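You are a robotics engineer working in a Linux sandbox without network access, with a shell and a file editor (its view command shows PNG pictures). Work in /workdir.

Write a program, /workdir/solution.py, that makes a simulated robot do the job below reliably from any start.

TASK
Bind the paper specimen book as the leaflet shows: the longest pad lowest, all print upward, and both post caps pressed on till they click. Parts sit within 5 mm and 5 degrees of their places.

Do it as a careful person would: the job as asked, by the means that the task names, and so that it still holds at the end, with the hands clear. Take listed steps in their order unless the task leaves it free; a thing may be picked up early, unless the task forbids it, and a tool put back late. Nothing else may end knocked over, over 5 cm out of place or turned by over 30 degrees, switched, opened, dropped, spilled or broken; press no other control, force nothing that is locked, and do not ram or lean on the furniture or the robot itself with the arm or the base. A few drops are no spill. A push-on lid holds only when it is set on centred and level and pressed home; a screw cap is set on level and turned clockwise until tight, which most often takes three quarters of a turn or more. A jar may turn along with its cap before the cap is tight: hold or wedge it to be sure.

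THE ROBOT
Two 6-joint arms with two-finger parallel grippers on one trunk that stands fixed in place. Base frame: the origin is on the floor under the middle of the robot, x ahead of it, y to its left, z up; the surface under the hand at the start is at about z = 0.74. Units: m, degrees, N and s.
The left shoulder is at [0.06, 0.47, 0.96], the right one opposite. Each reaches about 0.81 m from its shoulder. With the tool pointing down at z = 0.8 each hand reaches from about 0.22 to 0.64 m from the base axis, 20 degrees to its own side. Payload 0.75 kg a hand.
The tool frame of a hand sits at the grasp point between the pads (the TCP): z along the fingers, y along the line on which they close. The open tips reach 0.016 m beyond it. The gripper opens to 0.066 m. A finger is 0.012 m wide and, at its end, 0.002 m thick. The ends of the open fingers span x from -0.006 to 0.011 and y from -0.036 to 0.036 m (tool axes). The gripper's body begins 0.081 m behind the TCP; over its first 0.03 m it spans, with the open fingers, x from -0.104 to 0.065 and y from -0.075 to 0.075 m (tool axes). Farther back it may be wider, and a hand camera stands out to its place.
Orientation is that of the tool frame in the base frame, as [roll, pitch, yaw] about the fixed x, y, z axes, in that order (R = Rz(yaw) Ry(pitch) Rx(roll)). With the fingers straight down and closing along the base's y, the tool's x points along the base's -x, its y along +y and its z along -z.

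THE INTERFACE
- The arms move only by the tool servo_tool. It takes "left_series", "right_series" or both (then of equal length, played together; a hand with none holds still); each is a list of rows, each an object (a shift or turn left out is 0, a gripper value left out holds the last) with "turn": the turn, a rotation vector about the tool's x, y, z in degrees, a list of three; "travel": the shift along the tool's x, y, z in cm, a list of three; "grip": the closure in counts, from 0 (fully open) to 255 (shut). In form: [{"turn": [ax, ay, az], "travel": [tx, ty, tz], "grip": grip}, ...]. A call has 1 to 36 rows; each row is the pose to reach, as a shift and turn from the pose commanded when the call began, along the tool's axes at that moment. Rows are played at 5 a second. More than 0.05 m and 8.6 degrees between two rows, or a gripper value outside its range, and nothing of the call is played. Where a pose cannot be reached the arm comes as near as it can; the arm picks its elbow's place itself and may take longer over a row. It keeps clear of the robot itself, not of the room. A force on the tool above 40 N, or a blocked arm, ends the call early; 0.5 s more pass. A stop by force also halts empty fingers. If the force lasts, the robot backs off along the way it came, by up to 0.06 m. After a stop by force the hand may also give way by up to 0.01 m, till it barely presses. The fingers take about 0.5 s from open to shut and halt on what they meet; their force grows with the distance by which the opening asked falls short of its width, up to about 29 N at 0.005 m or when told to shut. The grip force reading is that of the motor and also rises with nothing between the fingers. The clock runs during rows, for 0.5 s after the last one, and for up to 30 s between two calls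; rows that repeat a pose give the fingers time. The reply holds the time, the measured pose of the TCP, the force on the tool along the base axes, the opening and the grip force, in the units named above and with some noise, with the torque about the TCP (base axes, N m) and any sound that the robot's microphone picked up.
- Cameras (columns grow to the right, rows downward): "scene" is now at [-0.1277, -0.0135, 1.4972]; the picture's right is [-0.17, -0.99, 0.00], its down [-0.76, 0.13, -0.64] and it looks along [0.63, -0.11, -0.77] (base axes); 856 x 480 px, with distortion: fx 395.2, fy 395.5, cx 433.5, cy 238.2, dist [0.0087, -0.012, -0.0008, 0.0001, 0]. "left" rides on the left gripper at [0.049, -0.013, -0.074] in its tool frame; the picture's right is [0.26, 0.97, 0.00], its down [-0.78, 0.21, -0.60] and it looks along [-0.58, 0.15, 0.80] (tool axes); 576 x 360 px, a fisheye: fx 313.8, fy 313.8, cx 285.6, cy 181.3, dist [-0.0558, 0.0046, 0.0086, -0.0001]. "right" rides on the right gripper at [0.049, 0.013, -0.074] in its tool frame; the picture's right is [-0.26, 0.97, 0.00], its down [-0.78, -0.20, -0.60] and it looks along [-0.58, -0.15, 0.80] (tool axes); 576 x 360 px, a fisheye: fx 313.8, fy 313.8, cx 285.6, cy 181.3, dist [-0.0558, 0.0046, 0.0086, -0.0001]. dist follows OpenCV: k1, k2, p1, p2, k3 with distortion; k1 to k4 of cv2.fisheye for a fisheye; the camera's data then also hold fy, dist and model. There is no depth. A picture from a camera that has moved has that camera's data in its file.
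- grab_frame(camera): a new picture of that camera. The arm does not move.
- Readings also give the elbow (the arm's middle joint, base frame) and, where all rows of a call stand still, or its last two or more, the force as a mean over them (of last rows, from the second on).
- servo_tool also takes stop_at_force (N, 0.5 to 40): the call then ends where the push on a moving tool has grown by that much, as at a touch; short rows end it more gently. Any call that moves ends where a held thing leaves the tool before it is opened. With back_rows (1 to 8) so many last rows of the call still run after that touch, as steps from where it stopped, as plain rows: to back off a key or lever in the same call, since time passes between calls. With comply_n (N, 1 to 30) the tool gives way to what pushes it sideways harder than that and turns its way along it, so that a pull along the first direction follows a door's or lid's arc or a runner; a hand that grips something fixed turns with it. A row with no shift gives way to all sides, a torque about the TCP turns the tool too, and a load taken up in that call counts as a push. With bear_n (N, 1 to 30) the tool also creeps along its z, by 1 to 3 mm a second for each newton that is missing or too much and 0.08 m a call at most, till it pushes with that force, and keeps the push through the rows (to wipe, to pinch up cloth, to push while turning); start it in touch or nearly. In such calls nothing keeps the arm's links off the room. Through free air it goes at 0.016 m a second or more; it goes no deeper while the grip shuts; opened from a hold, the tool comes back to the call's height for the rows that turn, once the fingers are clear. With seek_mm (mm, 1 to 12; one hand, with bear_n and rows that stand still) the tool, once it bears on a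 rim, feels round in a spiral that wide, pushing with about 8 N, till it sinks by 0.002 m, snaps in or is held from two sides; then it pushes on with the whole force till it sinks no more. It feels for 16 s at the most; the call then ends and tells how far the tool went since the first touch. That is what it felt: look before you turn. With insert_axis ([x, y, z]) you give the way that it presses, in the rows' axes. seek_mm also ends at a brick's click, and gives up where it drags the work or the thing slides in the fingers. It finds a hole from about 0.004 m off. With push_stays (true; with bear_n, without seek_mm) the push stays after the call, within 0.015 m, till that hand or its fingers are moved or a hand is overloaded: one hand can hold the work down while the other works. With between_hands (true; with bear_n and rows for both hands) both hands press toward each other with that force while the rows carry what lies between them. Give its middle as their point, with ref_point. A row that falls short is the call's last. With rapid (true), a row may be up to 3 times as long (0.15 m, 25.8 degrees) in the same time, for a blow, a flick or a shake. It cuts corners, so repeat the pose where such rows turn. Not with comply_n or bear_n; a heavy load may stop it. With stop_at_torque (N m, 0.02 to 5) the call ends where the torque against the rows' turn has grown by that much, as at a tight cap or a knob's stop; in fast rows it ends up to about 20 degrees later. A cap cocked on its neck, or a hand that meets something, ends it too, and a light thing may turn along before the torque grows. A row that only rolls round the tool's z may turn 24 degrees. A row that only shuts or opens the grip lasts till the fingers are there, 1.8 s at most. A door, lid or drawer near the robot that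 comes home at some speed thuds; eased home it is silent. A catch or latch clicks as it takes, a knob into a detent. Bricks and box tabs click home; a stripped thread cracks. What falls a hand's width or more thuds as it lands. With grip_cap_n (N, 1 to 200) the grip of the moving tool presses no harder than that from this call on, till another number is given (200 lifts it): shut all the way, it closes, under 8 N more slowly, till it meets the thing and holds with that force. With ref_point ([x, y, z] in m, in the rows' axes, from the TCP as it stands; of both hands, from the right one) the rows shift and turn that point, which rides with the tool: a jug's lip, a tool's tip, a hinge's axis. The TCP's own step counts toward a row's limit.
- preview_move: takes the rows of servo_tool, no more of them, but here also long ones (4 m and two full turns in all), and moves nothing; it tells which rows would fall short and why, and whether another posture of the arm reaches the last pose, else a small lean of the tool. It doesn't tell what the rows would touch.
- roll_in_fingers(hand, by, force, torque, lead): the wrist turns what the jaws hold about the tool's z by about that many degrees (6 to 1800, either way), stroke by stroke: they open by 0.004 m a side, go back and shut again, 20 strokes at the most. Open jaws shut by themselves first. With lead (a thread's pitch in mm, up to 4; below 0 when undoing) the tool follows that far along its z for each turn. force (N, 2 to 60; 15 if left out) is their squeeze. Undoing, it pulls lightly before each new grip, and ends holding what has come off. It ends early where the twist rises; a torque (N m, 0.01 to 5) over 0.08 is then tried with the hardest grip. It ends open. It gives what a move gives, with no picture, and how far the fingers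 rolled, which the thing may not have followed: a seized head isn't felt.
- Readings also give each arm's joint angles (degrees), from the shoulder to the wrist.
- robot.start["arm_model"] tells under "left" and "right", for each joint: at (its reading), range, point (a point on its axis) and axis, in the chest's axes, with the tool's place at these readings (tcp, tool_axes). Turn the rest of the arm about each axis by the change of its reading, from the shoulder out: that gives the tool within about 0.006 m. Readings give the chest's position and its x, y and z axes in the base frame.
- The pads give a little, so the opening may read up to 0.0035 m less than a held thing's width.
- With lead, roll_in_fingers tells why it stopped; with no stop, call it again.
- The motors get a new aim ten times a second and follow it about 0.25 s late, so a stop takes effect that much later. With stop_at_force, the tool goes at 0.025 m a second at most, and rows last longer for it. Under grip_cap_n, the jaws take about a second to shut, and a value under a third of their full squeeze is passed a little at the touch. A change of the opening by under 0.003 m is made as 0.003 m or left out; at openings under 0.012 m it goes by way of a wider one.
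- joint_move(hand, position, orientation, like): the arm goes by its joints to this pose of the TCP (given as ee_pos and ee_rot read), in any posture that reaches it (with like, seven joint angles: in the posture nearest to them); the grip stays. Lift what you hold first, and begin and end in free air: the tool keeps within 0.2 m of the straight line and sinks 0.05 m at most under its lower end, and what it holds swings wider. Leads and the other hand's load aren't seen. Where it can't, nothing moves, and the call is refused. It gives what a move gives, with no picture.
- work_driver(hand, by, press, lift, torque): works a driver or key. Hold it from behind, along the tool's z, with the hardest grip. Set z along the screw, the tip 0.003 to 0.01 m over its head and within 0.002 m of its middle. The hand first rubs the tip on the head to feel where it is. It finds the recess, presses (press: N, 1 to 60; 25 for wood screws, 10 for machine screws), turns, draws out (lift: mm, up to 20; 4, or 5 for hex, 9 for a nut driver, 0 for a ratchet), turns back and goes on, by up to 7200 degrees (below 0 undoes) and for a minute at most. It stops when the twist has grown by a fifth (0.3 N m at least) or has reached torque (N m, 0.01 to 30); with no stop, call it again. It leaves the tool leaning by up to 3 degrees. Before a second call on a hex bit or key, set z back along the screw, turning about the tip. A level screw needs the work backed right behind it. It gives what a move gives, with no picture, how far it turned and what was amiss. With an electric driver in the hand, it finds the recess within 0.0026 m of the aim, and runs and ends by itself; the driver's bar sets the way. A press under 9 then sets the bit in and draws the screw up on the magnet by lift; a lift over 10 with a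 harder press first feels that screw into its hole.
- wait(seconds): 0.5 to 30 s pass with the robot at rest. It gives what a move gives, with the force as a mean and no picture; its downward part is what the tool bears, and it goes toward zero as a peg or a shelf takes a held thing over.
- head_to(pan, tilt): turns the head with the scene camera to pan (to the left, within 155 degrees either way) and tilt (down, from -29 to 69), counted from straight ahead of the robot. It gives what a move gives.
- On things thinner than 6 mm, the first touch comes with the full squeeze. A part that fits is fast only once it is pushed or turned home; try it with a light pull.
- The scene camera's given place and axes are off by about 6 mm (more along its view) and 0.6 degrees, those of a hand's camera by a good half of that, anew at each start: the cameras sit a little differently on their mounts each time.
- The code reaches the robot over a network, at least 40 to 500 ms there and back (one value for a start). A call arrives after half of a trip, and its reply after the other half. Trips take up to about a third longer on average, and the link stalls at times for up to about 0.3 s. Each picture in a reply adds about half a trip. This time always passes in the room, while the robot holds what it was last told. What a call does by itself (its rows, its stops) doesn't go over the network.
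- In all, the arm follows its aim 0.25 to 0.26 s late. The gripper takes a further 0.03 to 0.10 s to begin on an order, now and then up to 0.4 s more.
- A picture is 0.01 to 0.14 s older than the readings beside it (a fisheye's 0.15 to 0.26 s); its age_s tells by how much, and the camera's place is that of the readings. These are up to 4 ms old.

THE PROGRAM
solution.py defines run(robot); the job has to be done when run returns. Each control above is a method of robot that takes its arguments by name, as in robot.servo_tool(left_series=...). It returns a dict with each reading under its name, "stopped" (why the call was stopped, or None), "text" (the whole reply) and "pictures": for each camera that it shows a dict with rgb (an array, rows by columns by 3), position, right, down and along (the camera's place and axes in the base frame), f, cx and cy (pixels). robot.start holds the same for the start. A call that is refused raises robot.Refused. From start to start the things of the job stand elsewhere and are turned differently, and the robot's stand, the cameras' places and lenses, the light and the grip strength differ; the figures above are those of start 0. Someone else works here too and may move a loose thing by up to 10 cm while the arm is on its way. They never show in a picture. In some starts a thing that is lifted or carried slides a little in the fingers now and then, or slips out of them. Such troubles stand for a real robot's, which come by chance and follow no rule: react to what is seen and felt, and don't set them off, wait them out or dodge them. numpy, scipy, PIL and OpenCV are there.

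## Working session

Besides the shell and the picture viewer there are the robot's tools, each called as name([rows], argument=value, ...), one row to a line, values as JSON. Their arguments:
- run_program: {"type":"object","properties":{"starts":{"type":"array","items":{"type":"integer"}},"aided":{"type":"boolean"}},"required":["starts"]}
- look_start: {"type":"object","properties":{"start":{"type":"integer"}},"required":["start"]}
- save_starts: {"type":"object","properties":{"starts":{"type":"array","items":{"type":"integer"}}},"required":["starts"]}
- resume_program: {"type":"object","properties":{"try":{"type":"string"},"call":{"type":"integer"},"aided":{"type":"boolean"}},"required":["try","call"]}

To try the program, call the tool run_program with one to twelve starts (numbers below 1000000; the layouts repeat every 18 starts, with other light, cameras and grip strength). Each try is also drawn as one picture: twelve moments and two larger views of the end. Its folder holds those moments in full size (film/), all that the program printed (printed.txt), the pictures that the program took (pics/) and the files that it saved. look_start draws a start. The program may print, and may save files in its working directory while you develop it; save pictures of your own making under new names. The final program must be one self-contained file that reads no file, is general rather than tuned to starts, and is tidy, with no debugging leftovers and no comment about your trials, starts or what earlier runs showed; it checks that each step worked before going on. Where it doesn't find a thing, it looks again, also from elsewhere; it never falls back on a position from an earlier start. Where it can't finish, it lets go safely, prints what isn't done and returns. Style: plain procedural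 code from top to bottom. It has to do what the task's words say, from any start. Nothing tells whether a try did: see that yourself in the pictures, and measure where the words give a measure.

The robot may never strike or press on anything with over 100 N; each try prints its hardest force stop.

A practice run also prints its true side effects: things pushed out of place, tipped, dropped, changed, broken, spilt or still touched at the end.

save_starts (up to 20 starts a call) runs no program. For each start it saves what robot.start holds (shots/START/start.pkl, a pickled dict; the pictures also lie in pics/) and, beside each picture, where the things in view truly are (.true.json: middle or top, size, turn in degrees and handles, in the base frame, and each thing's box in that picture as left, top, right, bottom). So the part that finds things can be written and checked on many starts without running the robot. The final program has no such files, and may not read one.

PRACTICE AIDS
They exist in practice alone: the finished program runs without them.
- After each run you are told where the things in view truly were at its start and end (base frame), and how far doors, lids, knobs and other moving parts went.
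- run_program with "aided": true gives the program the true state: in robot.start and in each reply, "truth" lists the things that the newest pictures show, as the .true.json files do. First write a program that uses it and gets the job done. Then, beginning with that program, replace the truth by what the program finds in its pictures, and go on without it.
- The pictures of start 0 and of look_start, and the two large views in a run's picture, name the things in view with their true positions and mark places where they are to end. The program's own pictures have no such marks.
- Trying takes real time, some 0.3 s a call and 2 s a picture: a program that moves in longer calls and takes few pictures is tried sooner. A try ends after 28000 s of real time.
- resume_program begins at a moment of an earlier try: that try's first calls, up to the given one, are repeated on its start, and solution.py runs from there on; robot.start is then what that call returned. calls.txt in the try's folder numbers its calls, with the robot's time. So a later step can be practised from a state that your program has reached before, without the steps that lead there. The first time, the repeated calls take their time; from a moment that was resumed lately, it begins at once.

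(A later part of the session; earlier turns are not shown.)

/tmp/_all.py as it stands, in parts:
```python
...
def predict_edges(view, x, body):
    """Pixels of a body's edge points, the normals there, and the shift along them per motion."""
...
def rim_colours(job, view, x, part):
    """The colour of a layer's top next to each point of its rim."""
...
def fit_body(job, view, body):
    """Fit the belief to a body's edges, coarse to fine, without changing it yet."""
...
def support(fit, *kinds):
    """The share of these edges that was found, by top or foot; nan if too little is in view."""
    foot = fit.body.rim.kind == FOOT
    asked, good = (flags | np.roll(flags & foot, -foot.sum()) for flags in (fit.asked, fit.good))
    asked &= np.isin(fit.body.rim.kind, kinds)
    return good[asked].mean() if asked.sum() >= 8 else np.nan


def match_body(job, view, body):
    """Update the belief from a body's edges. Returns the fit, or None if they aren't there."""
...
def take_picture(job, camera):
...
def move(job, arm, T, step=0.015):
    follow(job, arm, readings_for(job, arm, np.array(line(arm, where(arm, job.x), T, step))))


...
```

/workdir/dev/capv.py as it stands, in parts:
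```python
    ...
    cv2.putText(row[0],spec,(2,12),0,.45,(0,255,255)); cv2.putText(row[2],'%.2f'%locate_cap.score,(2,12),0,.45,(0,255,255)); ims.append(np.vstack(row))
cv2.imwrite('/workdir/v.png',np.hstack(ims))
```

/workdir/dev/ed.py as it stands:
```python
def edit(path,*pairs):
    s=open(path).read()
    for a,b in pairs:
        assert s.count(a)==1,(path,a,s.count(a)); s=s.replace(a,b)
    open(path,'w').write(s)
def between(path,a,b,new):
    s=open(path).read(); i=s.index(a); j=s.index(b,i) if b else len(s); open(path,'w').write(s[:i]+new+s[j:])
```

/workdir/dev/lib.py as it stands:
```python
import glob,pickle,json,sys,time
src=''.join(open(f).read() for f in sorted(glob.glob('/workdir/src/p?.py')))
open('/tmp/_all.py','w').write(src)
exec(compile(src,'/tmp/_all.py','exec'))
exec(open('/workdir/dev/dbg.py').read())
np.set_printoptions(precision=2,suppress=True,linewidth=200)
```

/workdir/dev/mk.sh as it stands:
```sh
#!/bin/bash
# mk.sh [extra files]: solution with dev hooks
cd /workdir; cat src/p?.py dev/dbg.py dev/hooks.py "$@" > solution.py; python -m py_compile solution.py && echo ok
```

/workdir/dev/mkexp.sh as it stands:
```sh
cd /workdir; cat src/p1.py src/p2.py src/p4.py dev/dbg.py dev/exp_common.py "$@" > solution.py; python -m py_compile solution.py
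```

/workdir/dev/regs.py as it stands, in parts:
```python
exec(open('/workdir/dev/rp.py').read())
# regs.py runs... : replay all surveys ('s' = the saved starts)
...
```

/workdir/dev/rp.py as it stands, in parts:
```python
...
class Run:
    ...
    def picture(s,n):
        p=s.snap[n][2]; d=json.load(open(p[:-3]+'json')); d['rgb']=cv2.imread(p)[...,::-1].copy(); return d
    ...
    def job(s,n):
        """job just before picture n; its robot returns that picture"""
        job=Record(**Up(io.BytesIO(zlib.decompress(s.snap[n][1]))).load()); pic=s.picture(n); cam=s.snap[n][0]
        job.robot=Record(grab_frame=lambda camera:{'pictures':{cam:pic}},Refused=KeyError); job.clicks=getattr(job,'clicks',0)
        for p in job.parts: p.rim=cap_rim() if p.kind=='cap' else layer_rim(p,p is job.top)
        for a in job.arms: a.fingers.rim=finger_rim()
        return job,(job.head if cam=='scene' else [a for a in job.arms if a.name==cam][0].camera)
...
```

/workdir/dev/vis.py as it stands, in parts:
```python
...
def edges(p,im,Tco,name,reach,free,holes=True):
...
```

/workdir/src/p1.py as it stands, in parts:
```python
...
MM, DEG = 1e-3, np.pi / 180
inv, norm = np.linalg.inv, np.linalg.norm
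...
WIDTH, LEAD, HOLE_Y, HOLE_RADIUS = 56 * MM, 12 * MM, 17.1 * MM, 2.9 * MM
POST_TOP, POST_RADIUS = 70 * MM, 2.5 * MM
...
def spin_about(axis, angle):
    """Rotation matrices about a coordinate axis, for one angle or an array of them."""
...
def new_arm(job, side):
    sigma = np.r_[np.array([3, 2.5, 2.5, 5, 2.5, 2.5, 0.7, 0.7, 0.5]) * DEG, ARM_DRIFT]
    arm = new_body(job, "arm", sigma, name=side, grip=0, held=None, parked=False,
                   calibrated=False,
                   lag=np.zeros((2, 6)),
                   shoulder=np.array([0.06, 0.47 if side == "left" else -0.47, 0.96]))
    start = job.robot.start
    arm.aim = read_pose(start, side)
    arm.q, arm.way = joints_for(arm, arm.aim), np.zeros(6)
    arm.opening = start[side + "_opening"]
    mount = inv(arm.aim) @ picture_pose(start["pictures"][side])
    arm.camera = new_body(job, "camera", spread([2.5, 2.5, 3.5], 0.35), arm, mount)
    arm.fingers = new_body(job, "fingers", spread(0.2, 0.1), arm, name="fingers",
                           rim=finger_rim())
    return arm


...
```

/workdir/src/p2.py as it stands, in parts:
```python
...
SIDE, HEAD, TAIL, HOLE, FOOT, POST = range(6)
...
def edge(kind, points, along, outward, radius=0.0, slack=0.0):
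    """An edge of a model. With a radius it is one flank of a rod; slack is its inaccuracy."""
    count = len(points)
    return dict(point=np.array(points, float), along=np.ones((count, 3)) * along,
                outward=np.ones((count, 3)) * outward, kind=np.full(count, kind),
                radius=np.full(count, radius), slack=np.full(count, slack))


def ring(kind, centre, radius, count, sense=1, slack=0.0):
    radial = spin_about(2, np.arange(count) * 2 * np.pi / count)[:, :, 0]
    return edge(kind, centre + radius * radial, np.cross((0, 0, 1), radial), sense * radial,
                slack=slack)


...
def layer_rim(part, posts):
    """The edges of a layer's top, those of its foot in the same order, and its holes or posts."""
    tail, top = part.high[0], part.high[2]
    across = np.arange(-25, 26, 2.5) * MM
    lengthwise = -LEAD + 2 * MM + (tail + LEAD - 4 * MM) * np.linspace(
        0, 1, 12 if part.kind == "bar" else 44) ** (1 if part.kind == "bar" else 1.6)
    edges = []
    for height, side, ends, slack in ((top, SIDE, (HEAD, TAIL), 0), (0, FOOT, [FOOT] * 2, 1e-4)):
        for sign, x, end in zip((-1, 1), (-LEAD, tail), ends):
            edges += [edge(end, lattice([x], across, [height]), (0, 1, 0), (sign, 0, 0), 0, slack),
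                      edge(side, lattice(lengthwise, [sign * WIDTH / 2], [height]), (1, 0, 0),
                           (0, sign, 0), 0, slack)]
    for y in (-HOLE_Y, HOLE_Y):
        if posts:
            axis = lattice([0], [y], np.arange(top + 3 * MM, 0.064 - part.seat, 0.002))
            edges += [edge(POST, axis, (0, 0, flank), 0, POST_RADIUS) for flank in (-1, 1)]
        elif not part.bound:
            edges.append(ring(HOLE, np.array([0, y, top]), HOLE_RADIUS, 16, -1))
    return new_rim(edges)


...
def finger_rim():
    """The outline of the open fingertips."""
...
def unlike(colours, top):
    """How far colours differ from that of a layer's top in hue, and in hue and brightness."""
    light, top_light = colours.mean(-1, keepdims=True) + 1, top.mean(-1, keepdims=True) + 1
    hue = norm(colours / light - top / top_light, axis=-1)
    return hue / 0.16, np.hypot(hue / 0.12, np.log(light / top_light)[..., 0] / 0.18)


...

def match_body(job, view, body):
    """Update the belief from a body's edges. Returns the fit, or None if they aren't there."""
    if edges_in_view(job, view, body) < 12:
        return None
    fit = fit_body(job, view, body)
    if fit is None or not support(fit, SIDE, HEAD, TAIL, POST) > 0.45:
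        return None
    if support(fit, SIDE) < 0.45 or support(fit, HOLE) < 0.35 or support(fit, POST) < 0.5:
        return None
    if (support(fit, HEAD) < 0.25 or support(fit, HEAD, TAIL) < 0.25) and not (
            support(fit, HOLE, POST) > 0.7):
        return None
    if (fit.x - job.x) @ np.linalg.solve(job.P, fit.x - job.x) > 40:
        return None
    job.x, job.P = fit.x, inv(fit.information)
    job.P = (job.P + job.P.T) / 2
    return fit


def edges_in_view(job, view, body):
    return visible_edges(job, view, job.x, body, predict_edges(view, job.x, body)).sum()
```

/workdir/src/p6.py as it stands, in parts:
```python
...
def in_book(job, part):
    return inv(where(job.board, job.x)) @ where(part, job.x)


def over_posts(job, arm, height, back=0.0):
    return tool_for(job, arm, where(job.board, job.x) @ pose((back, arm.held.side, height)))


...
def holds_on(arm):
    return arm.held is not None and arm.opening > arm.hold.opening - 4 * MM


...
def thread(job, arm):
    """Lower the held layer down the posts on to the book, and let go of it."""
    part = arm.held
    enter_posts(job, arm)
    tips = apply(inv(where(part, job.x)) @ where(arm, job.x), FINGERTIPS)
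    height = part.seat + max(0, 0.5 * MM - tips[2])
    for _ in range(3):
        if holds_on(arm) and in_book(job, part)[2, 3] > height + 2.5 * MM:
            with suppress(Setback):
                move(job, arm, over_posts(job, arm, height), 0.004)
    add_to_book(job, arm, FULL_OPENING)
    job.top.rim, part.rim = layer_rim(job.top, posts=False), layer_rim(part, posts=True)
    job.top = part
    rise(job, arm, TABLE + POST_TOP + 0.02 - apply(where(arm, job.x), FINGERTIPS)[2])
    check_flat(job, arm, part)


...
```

```bash
cd /workdir && cat > dev/dv.py <<'E'
exec(open('/workdir/dev/rp.py').read())
# dv.py run/n/partidx ... : draw one fit each (green = found, red = asked but not found)
ims=[]
for spec in sys.argv[1:]:
    key,n,i=spec.split('/'); job,cam=Run(key).job(int(n)); v=take_picture(job,cam); p=job.parts[int(i)]
    if cam.parent.grip==0: match_body(job,v,cam.parent.fingers)
    f=fit_body(job,v,p); print(spec,p.name,[round(float(support(f,k)),2) for k in range(6)],'asked',[int((f.asked&(p.rim.kind==k)).sum()) for k in range(6)],'maha %.1f'%((f.x-job.x)@np.linalg.solve(job.P,f.x-job.x)),'top',rim_colours(job,v,job.x,p)[[5,40]].round().tolist(),'table',v.table.round())
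    g=predict_edges(v,f.x,p); c=np.median(g.pixels[f.asked],0); S=3; x0,y0=int(np.clip(c[0]-100,0,376)),int(np.clip(c[1]-90,0,180))
    im=cv2.resize(v.picture['rgb'][y0:y0+180,x0:x0+200,::-1],None,fx=S,fy=S,interpolation=cv2.INTER_CUBIC)
    for u,ok in zip(g.pixels[f.asked],f.good[f.asked]): cv2.circle(im,tuple(np.round((u-(x0,y0)+.5)*S-.5).astype(int).tolist()),1,(0,255,0) if ok else (255,0,255),-1)
    cv2.putText(im,spec,(4,14),0,.5,(0,255,255),1); ims.append(im)
while len(ims)%3 and len(ims)>3: ims.append(ims[0]*0)
cv2.imwrite('/workdir/v.png',np.vstack([np.hstack(ims[i:i+3]) for i in range(0,len(ims),3)]))
E
python dev/dv.py 16:1/349/8 16:1/357/8 14/432/7 14/516/8 14/594/8 16:6/229/6
```

```text
16:1/349/8 spine bar [nan, 0.43, 0.19, 0.78, 0.43, nan] asked [1, 21, 21, 32, 21, 0] maha 0.5 top [[190.0, 87.0, 83.0], [184.0, 79.0, 74.0]] table [157. 165. 161.]
16:1/357/8 spine bar [0.79, 0.19, 1.0, nan, 0.14, nan] asked [24, 21, 21, 0, 21, 0] maha 1.1 top [[206.0, 111.0, 107.0], [203.0, 105.0, 101.0]] table [156. 164. 160.]
14/432/7 front cover [0.96, 1.0, 1.0, nan, nan, 0.75] asked [48, 21, 21, 0, 0, 16] maha 13.7 top [[80.0, 98.0, 126.0], [65.0, 80.0, 105.0]] table [154. 160. 158.]
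14/516/8 spine bar [0.45, 0.76, nan, nan, 0.67, nan] asked [11, 21, 0, 0, 21, 0] maha 0.2 top [[167.0, 75.0, 70.0], [169.0, 78.0, 73.0]] table [144. 150. 147.]
14/594/8 spine bar [0.58, 0.62, nan, nan, 0.57, nan] asked [12, 21, 0, 0, 21, 0] maha 0.1 top [[176.0, 77.0, 72.0], [176.0, 80.0, 75.0]] table [149. 156. 152.]
16:6/229/6 white pad [1.0, 0.14, nan, nan, nan, 0.72] asked [26, 21, 0, 0, 0, 18] maha 1.9 top [[241.0, 233.0, 227.0], [240.0, 232.0, 226.0]] table [182. 181. 173.]
```

View /workdir/v.png

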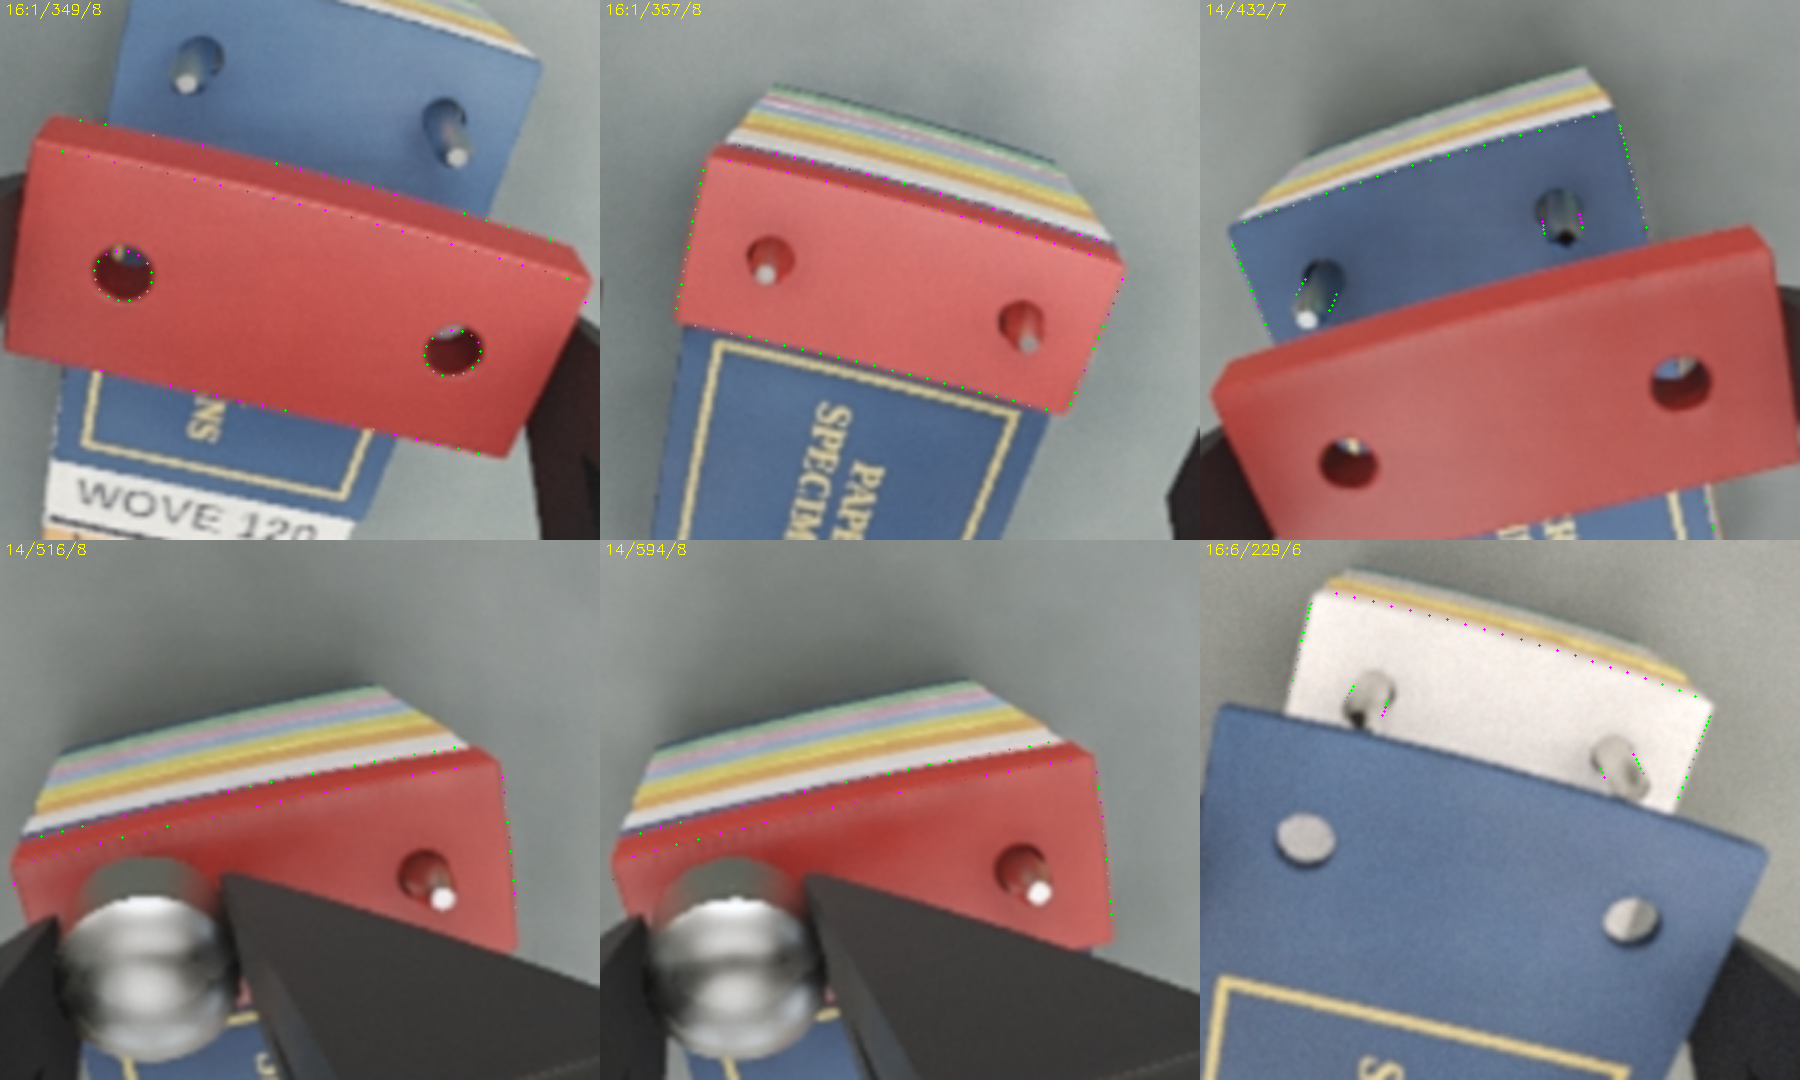

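```bash
cd /workdir && python - <<'E'
exec(open('dev/ed.py').read())
edit('src/p2.py',
("""    hue = norm(colours / light - top / top_light, axis=-1)
""","""    tint, top_tint = colours / light - 1, top / top_light - 1
    saturation = (tint * top_tint).sum(-1) / ((top_tint ** 2).sum(-1) + 1e-9)
    hue = norm(tint - np.clip(saturation, 0.8, 1.35)[..., None] * top_tint, axis=-1)
"""),
("""def ring(kind, centre, radius, count, sense=1, slack=0.0):
    radial = spin_about(2, np.arange(count) * 2 * np.pi / count)[:, :, 0]
""","""def ring(kind, centre, radius, count, sense=1, slack=0.0, arc=2 * np.pi):
    radial = spin_about(2, np.pi + arc * ((np.arange(count) + 0.5) / count - 0.5))[:, :, 0]
"""),
("""            edges += [edge(POST, axis, (0, 0, flank), 0, POST_RADIUS) for flank in (-1, 1)]
""","""            edges += [edge(POST, axis, (0, 0, flank), 0, POST_RADIUS) for flank in (-1, 1)]
            edges.append(ring(HOLE, np.array([0, y, top]), POST_RADIUS if part.kind == "board"
                              else HOLE_RADIUS, 8, -1, 0.2 * MM, 140 * DEG))
"""),
("""    if support(fit, SIDE) < 0.45 or support(fit, HOLE) < 0.35 or support(fit, POST) < 0.5:
        return None
    if (support(fit, HEAD) < 0.25 or support(fit, HEAD, TAIL) < 0.25) and not (
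            support(fit, HOLE, POST) > 0.7):
        return None
""","""    marks = np.array([support(fit, kind) for kind in (HEAD, HOLE, POST)])
    lengthwise = support(fit, TAIL) if np.isnan(marks).all() else np.nanmean(marks)
    if support(fit, SIDE) < 0.45 or lengthwise < 0.5 or (marks[1] < 0.4 and not body.bound):
        return None
"""))
edit('src/p1.py',("""name="fingers",
                           rim=finger_rim())""","""name="fingers",
                           rim=finger_rim(), bound=False)"""))
edit('src/p6.py',("""    for _ in range(3):
        if holds_on(arm) and in_book(job, part)[2, 3] > height + 2.5 * MM:
            with suppress(Setback):
                move(job, arm, over_posts(job, arm, height), 0.004)
""","""    with suppress(Setback):
        for _ in range(3):
            if in_book(job, part)[2, 3] > height + 2.5 * MM:
                move(job, arm, over_posts(job, arm, height), 0.004)
"""))
edit('dev/rp.py',("a.fingers.rim=finger_rim()","a.fingers.rim=finger_rim(); a.fingers.bound=False"))
E
cp /tmp/reg_new.pkl /tmp/reg_ref.pkl; export OMP_NUM_THREADS=1 OPENBLAS_NUM_THREADS=1; N=30 python dev/reg.py p 14 16:1 16:3 16:6 16:9 | grep -v "cap   --" | awk '$0 !~ / -- was --/' | grep -vE "held  [0-9.]/[6-9.]/./[5-9.].* moved 0" | tail -80
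```

```text
14 126 green pad  bound ./9/0/./7 was ./9/0/./7 moved 0.4
14 143 blue pad held  -- was 9/./8/./. moved 6.9
14 145 blue pad held  -- was 9/./9/./. moved 5.6
14 225 blue pad  bound -- was 9/4/././. moved 0.4
14 235 blue pad  bound 9/5/././. was 9/5/././. moved 0.0
14 249 blue pad  bound 9/5/././. was 9/4/././. moved 0.0
14 265 yellow pad held  9/9/9/4/. was 9/9/9/4/. moved 0.1
14 265 blue pad  bound ./9/0/./8 was ./9/0/./8 moved 0.5
14 282 orange pad held  9/./9/./. was 9/./9/./. moved 3.8
14 284 orange pad held  9/./9/./. was 9/./9/./. moved 3.6
14 312 orange pad held  -- was 9/3/4/5/. moved 0.3
14 315 orange pad  bound 9/9/4/9/8 was 9/9/3/./9 moved 0.0
14 346 white pad held  -- was 7/9/9/4/. moved 0.2
14 346 orange pad  bound ./9/3/./4 was ./9/3/./5 moved 0.7
14 412 white pad  bound -- was ./0/9/./7 moved 1.8
14 434 front cover  bound 9/5/9/./. was 9/5/9/./. moved 0.0
14 439 front cover  bound -- was 8/6/9/./. moved 0.3
14 504 first cap held  9/./././. was 9/./././. moved 2.5
14 547 first cap held  9/./././. was 9/./././. moved 2.7
14 557 spine bar  bound 9/6/./9/. was 4/6/././. moved 0.1
14 594 first cap held  9/./././. was 9/./././. moved 2.1
14 626 first cap held  9/./././. was 9/./././. moved 2.7
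14 626 spine bar  bound 9/9/9/9/. was -- moved 9.1
14 636 first cap held  9/./././. was 9/./././. moved 2.5
14 636 spine bar  bound 9/6/./9/. was -- moved 0.3
16:1 113 pink pad  bound 9/4/9/9/8 was 9/8/9/./8 moved 0.1
16:1 218 yellow pad  bound 9/9/9/9/8 was 9/9/9/./7 moved 0.7
16:1 243 orange pad  bound 9/9/5/9/8 was 9/9/5/./8 moved 0.0
16:1 349 front cover  bound 9/9/9/9/4 was 9/9/9/./5 moved 0.2
16:1 357 spine bar  bound 9/9/9/9/. was -- moved 1.4
16:6 169 orange pad  bound 9/9/4/9/9 was 9/9/3/./9 moved 0.3
16:6 195 white pad   9/9/3/9/. was 9/9/3/9/. moved 0.0
16:6 203 orange pad  bound 9/5/./9/8 was 9/9/././6 moved 0.8
16:6 229 white pad  bound 9/1/./9/7 was 9/3/././7 moved 0.2
16:9 36 back board  bound 8/9/./9/9 was 8/9/././9 moved 2.1
16:9 120 blue pad  bound 9/9/3/9/8 was 9/9/1/./8 moved 0.2
16:9 200 orange pad  bound 9/9/0/9/8 was 9/9/0/./8 moved 0.1
16:9 377 first cap  bound 6/./././. was 7/./././. moved 0.3
16:9 395 first cap  bound 6/./././. was 6/./././. moved 0.5
16:9 410 first cap  bound -- was 5/./././. moved 0.2
16:9 428 first cap  bound 6/./././. was 6/./././. moved 13.2
16:9 447 first cap  bound 6/./././. was 6/./././. moved 0.3
perturb 0 right 232 none 9 WRONG 6
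perturb 1 right 239 none 4 WRONG 4
perturb 2 right 133 none 110 WRONG 4
perturb 3 right 186 none 57 WRONG 4
perturb 4 right 234 none 8 WRONG 5
perturb 5 right 130 none 111 WRONG 6
14 44 back  b [7 0 0] ././././5 15.5
14 44 back  b [6. 0. 1.] ././././5 15.6
14 346 orang b [-7  0  0] ././4/./7 2.1
14 441 front b [ 9. 17. -3.] 6/./9/./. 5.9
16:1 77 back  b [-24.  10.  -1.] 5/./././8 15.5
16:6 61 green b [-16   0   0] 6/./././5 15.3
16:9 82 blue   [-16   0   0] 9/./8/./. 4.4
16:9 82 blue   [-15.  -9.  -8.] 9/./8/./. 4.5
16:9 84 blue   [7 0 0] 9/./9/./. 4.3
16:9 84 blue   [-7  0  0] 9/./9/./. 4.5
16:9 84 blue   [-16   0   0] 9/./9/./. 4.6
16:9 84 blue   [-6. -1. -7.] 9/./8/./. 4.5
16:9 377 first b [7 0 0] 9/./././. 3.8
16:9 377 first b [-7  0  0] 7/./././. 8.1
16:9 377 first b [16  0  0] 7/./././. 19.2
16:9 377 first b [-16   0   0] 6/./././. 8.2
16:9 377 first b [ 3. -3.  3.] 6/./././. 6.9
16:9 377 first b [ 12. -10.  -8.] 5/./././. 6.8
16:9 395 first b [7 0 0] 7/./././. 27.4
16:9 395 first b [16  0  0] 7/./././. 27.3
16:9 395 first b [  7. -12.   8.] 4/./././. 22.0
16:9 428 first b [7 0 0] 7/./././. 12.8
16:9 428 first b [-7  0  0] 7/./././. 18.4
16:9 428 first b [16  0  0] 6/./././. 29.8
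16:9 428 first b [ 1. -3. -7.] 7/./././. 1.6
16:9 447 first b [7 0 0] 7/./././. 8.6
16:9 447 first b [16  0  0] 7/./././. 29.5
16:9 447 first b [ 0. -3.  1.] 7/./././. 9.1
16:9 447 first b [ 8. -1. -5.] 6/./././. 9.3
449 fits
```

```bash
cd /workdir && python - <<'E'
exec(open('dev/ed.py').read())
between('src/p2.py','def match_body','def edges_in_view','''def convincing(fit):
    """Whether a fit has the sides of its body, and the marks that place it lengthwise."""
    marks = np.array([support(fit, kind) for kind in (HEAD, HOLE, POST, TAIL)])
    weights = np.array([1, 1, 1, 0.5]) * ~np.isnan(marks)
    lying_loose = fit.body.parent is None and fit.body.kind != "board"
    return (support(fit, SIDE, HEAD, TAIL, POST) > 0.45 and not support(fit, SIDE) < 0.45
            and np.nan_to_num(marks) @ weights >= 0.42 * weights.sum()
            and not (lying_loose and support(fit, HOLE) < 0.4))


def match_body(job, view, body):
    """Update the belief from a body's edges. Returns the fit, or None if they aren't there."""
    fit = fit_body(job, view, body) if edges_in_view(job, view, body) >= 12 else None
    if fit is None or not convincing(fit):
        return None
    if (fit.x - job.x) @ np.linalg.solve(job.P, fit.x - job.x) > 40:
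        return None
    job.x, job.P = fit.x, inv(fit.information)
    job.P = (job.P + job.P.T) / 2
    return fit


''')
edit('src/p1.py',("""rim=finger_rim(), bound=False)""","""rim=finger_rim())"""))
E
export OMP_NUM_THREADS=1 OPENBLAS_NUM_THREADS=1; N=30 python dev/reg.py p 14 16:1 16:3 16:6 16:9 | grep -v "cap   --" | awk '$0 !~ / -- was --/' | grep -E " -- was|perturb|\[" | grep -v "first b" | tail -80; dev/mk.sh
```

```text
14 145 blue pad held  -- was 9/./9/./. moved 5.6
16:9 410 first cap  bound -- was 5/./././. moved 0.2
perturb 0 right 235 none 7 WRONG 8
perturb 1 right 242 none 4 WRONG 4
perturb 2 right 134 none 109 WRONG 7
perturb 3 right 188 none 56 WRONG 6
perturb 4 right 237 none 6 WRONG 7
perturb 5 right 131 none 112 WRONG 7
14 44 back  b [7 0 0] ././././5 15.5
14 44 back  b [6. 0. 1.] ././././5 15.6
14 47 green b [-16   0   0] 7/./9/2/3 11.4
14 312 yello b [7 0 0] ././9/./4 4.0
14 312 yello b [16  0  0] ././9/./4 4.1
14 312 yello b [ 3. -3.  3.] ././9/./4 3.9
14 312 yello b [ 2. -8.  0.] ././9/./4 4.0
14 346 orang b [7 0 0] ././9/./3 3.2
14 346 orang b [-7  0  0] ./7/9/./7 2.9
14 346 orang b [16  0  0] ././8/./3 2.9
14 346 orang b [ 5. -8. -3.] ././9/./3 3.2
14 412 white b [16  0  0] 4/./6/./4 20.4
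14 441 front b [ 9. 17. -3.] 6/./9/./. 5.9
16:1 77 back  b [-24.  10.  -1.] 5/./././8 15.5
16:6 61 green b [-16   0   0] 6/./././5 15.3
16:6 104 pink  b [-16   0   0] 6/./././5 15.4
16:9 82 blue   [-16   0   0] 9/./8/./. 4.4
16:9 82 blue   [-15.  -9.  -8.] 9/./8/./. 4.5
16:9 84 blue   [7 0 0] 9/./9/./. 4.3
16:9 84 blue   [-7  0  0] 9/./9/./. 4.5
16:9 84 blue   [-16   0   0] 9/./9/./. 4.6
16:9 84 blue   [-6. -1. -7.] 9/./8/./. 4.5
ok
```

```bash
cd /workdir && python - <<'E'
exec(open('dev/ed.py').read())
between('src/p2.py','    marks = np.array([support','def match_body','''    marks = [weight * (support(fit, kind) - least) for kind, least, weight in (
        (HEAD, 0.35, 1), (HOLE, 0.4, 1), (POST, 0.6, 1), (TAIL, 0.5, 0.4))]
    lying_loose = fit.body.parent is None and fit.body.kind != "board"
    return (support(fit, SIDE, HEAD, TAIL, POST) > 0.45 and not support(fit, SIDE) < 0.45
            and np.nansum(marks) >= 0 and not (lying_loose and support(fit, HOLE) < 0.4))


''')
E
export OMP_NUM_THREADS=1 OPENBLAS_NUM_THREADS=1; N=30 python dev/reg.py p 14 16:1 16:3 16:6 16:9 | grep -v "cap   --" | awk '$0 !~ / -- was --/' | grep -E " -- was|perturb|\[" | grep -vE "first b|^14 3|16:9 8" | tail -80; dev/mk.sh
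```

```text
14 143 blue pad held  -- was 9/./8/./. moved 6.9
14 145 blue pad held  -- was 9/./9/./. moved 5.6
16:9 410 first cap  bound -- was 5/./././. moved 0.2
perturb 0 right 235 none 9 WRONG 6
perturb 1 right 242 none 4 WRONG 4
perturb 2 right 134 none 111 WRONG 5
perturb 3 right 188 none 59 WRONG 3
perturb 4 right 236 none 9 WRONG 5
perturb 5 right 131 none 111 WRONG 8
14 441 front b [ 9. 17. -3.] 6/./9/./. 5.9
16:1 77 back  b [-24.  10.  -1.] 5/./././8 15.5
16:9 150 blue  b [ 24. -12. -20.] ./4/././. 29.6
ok
```

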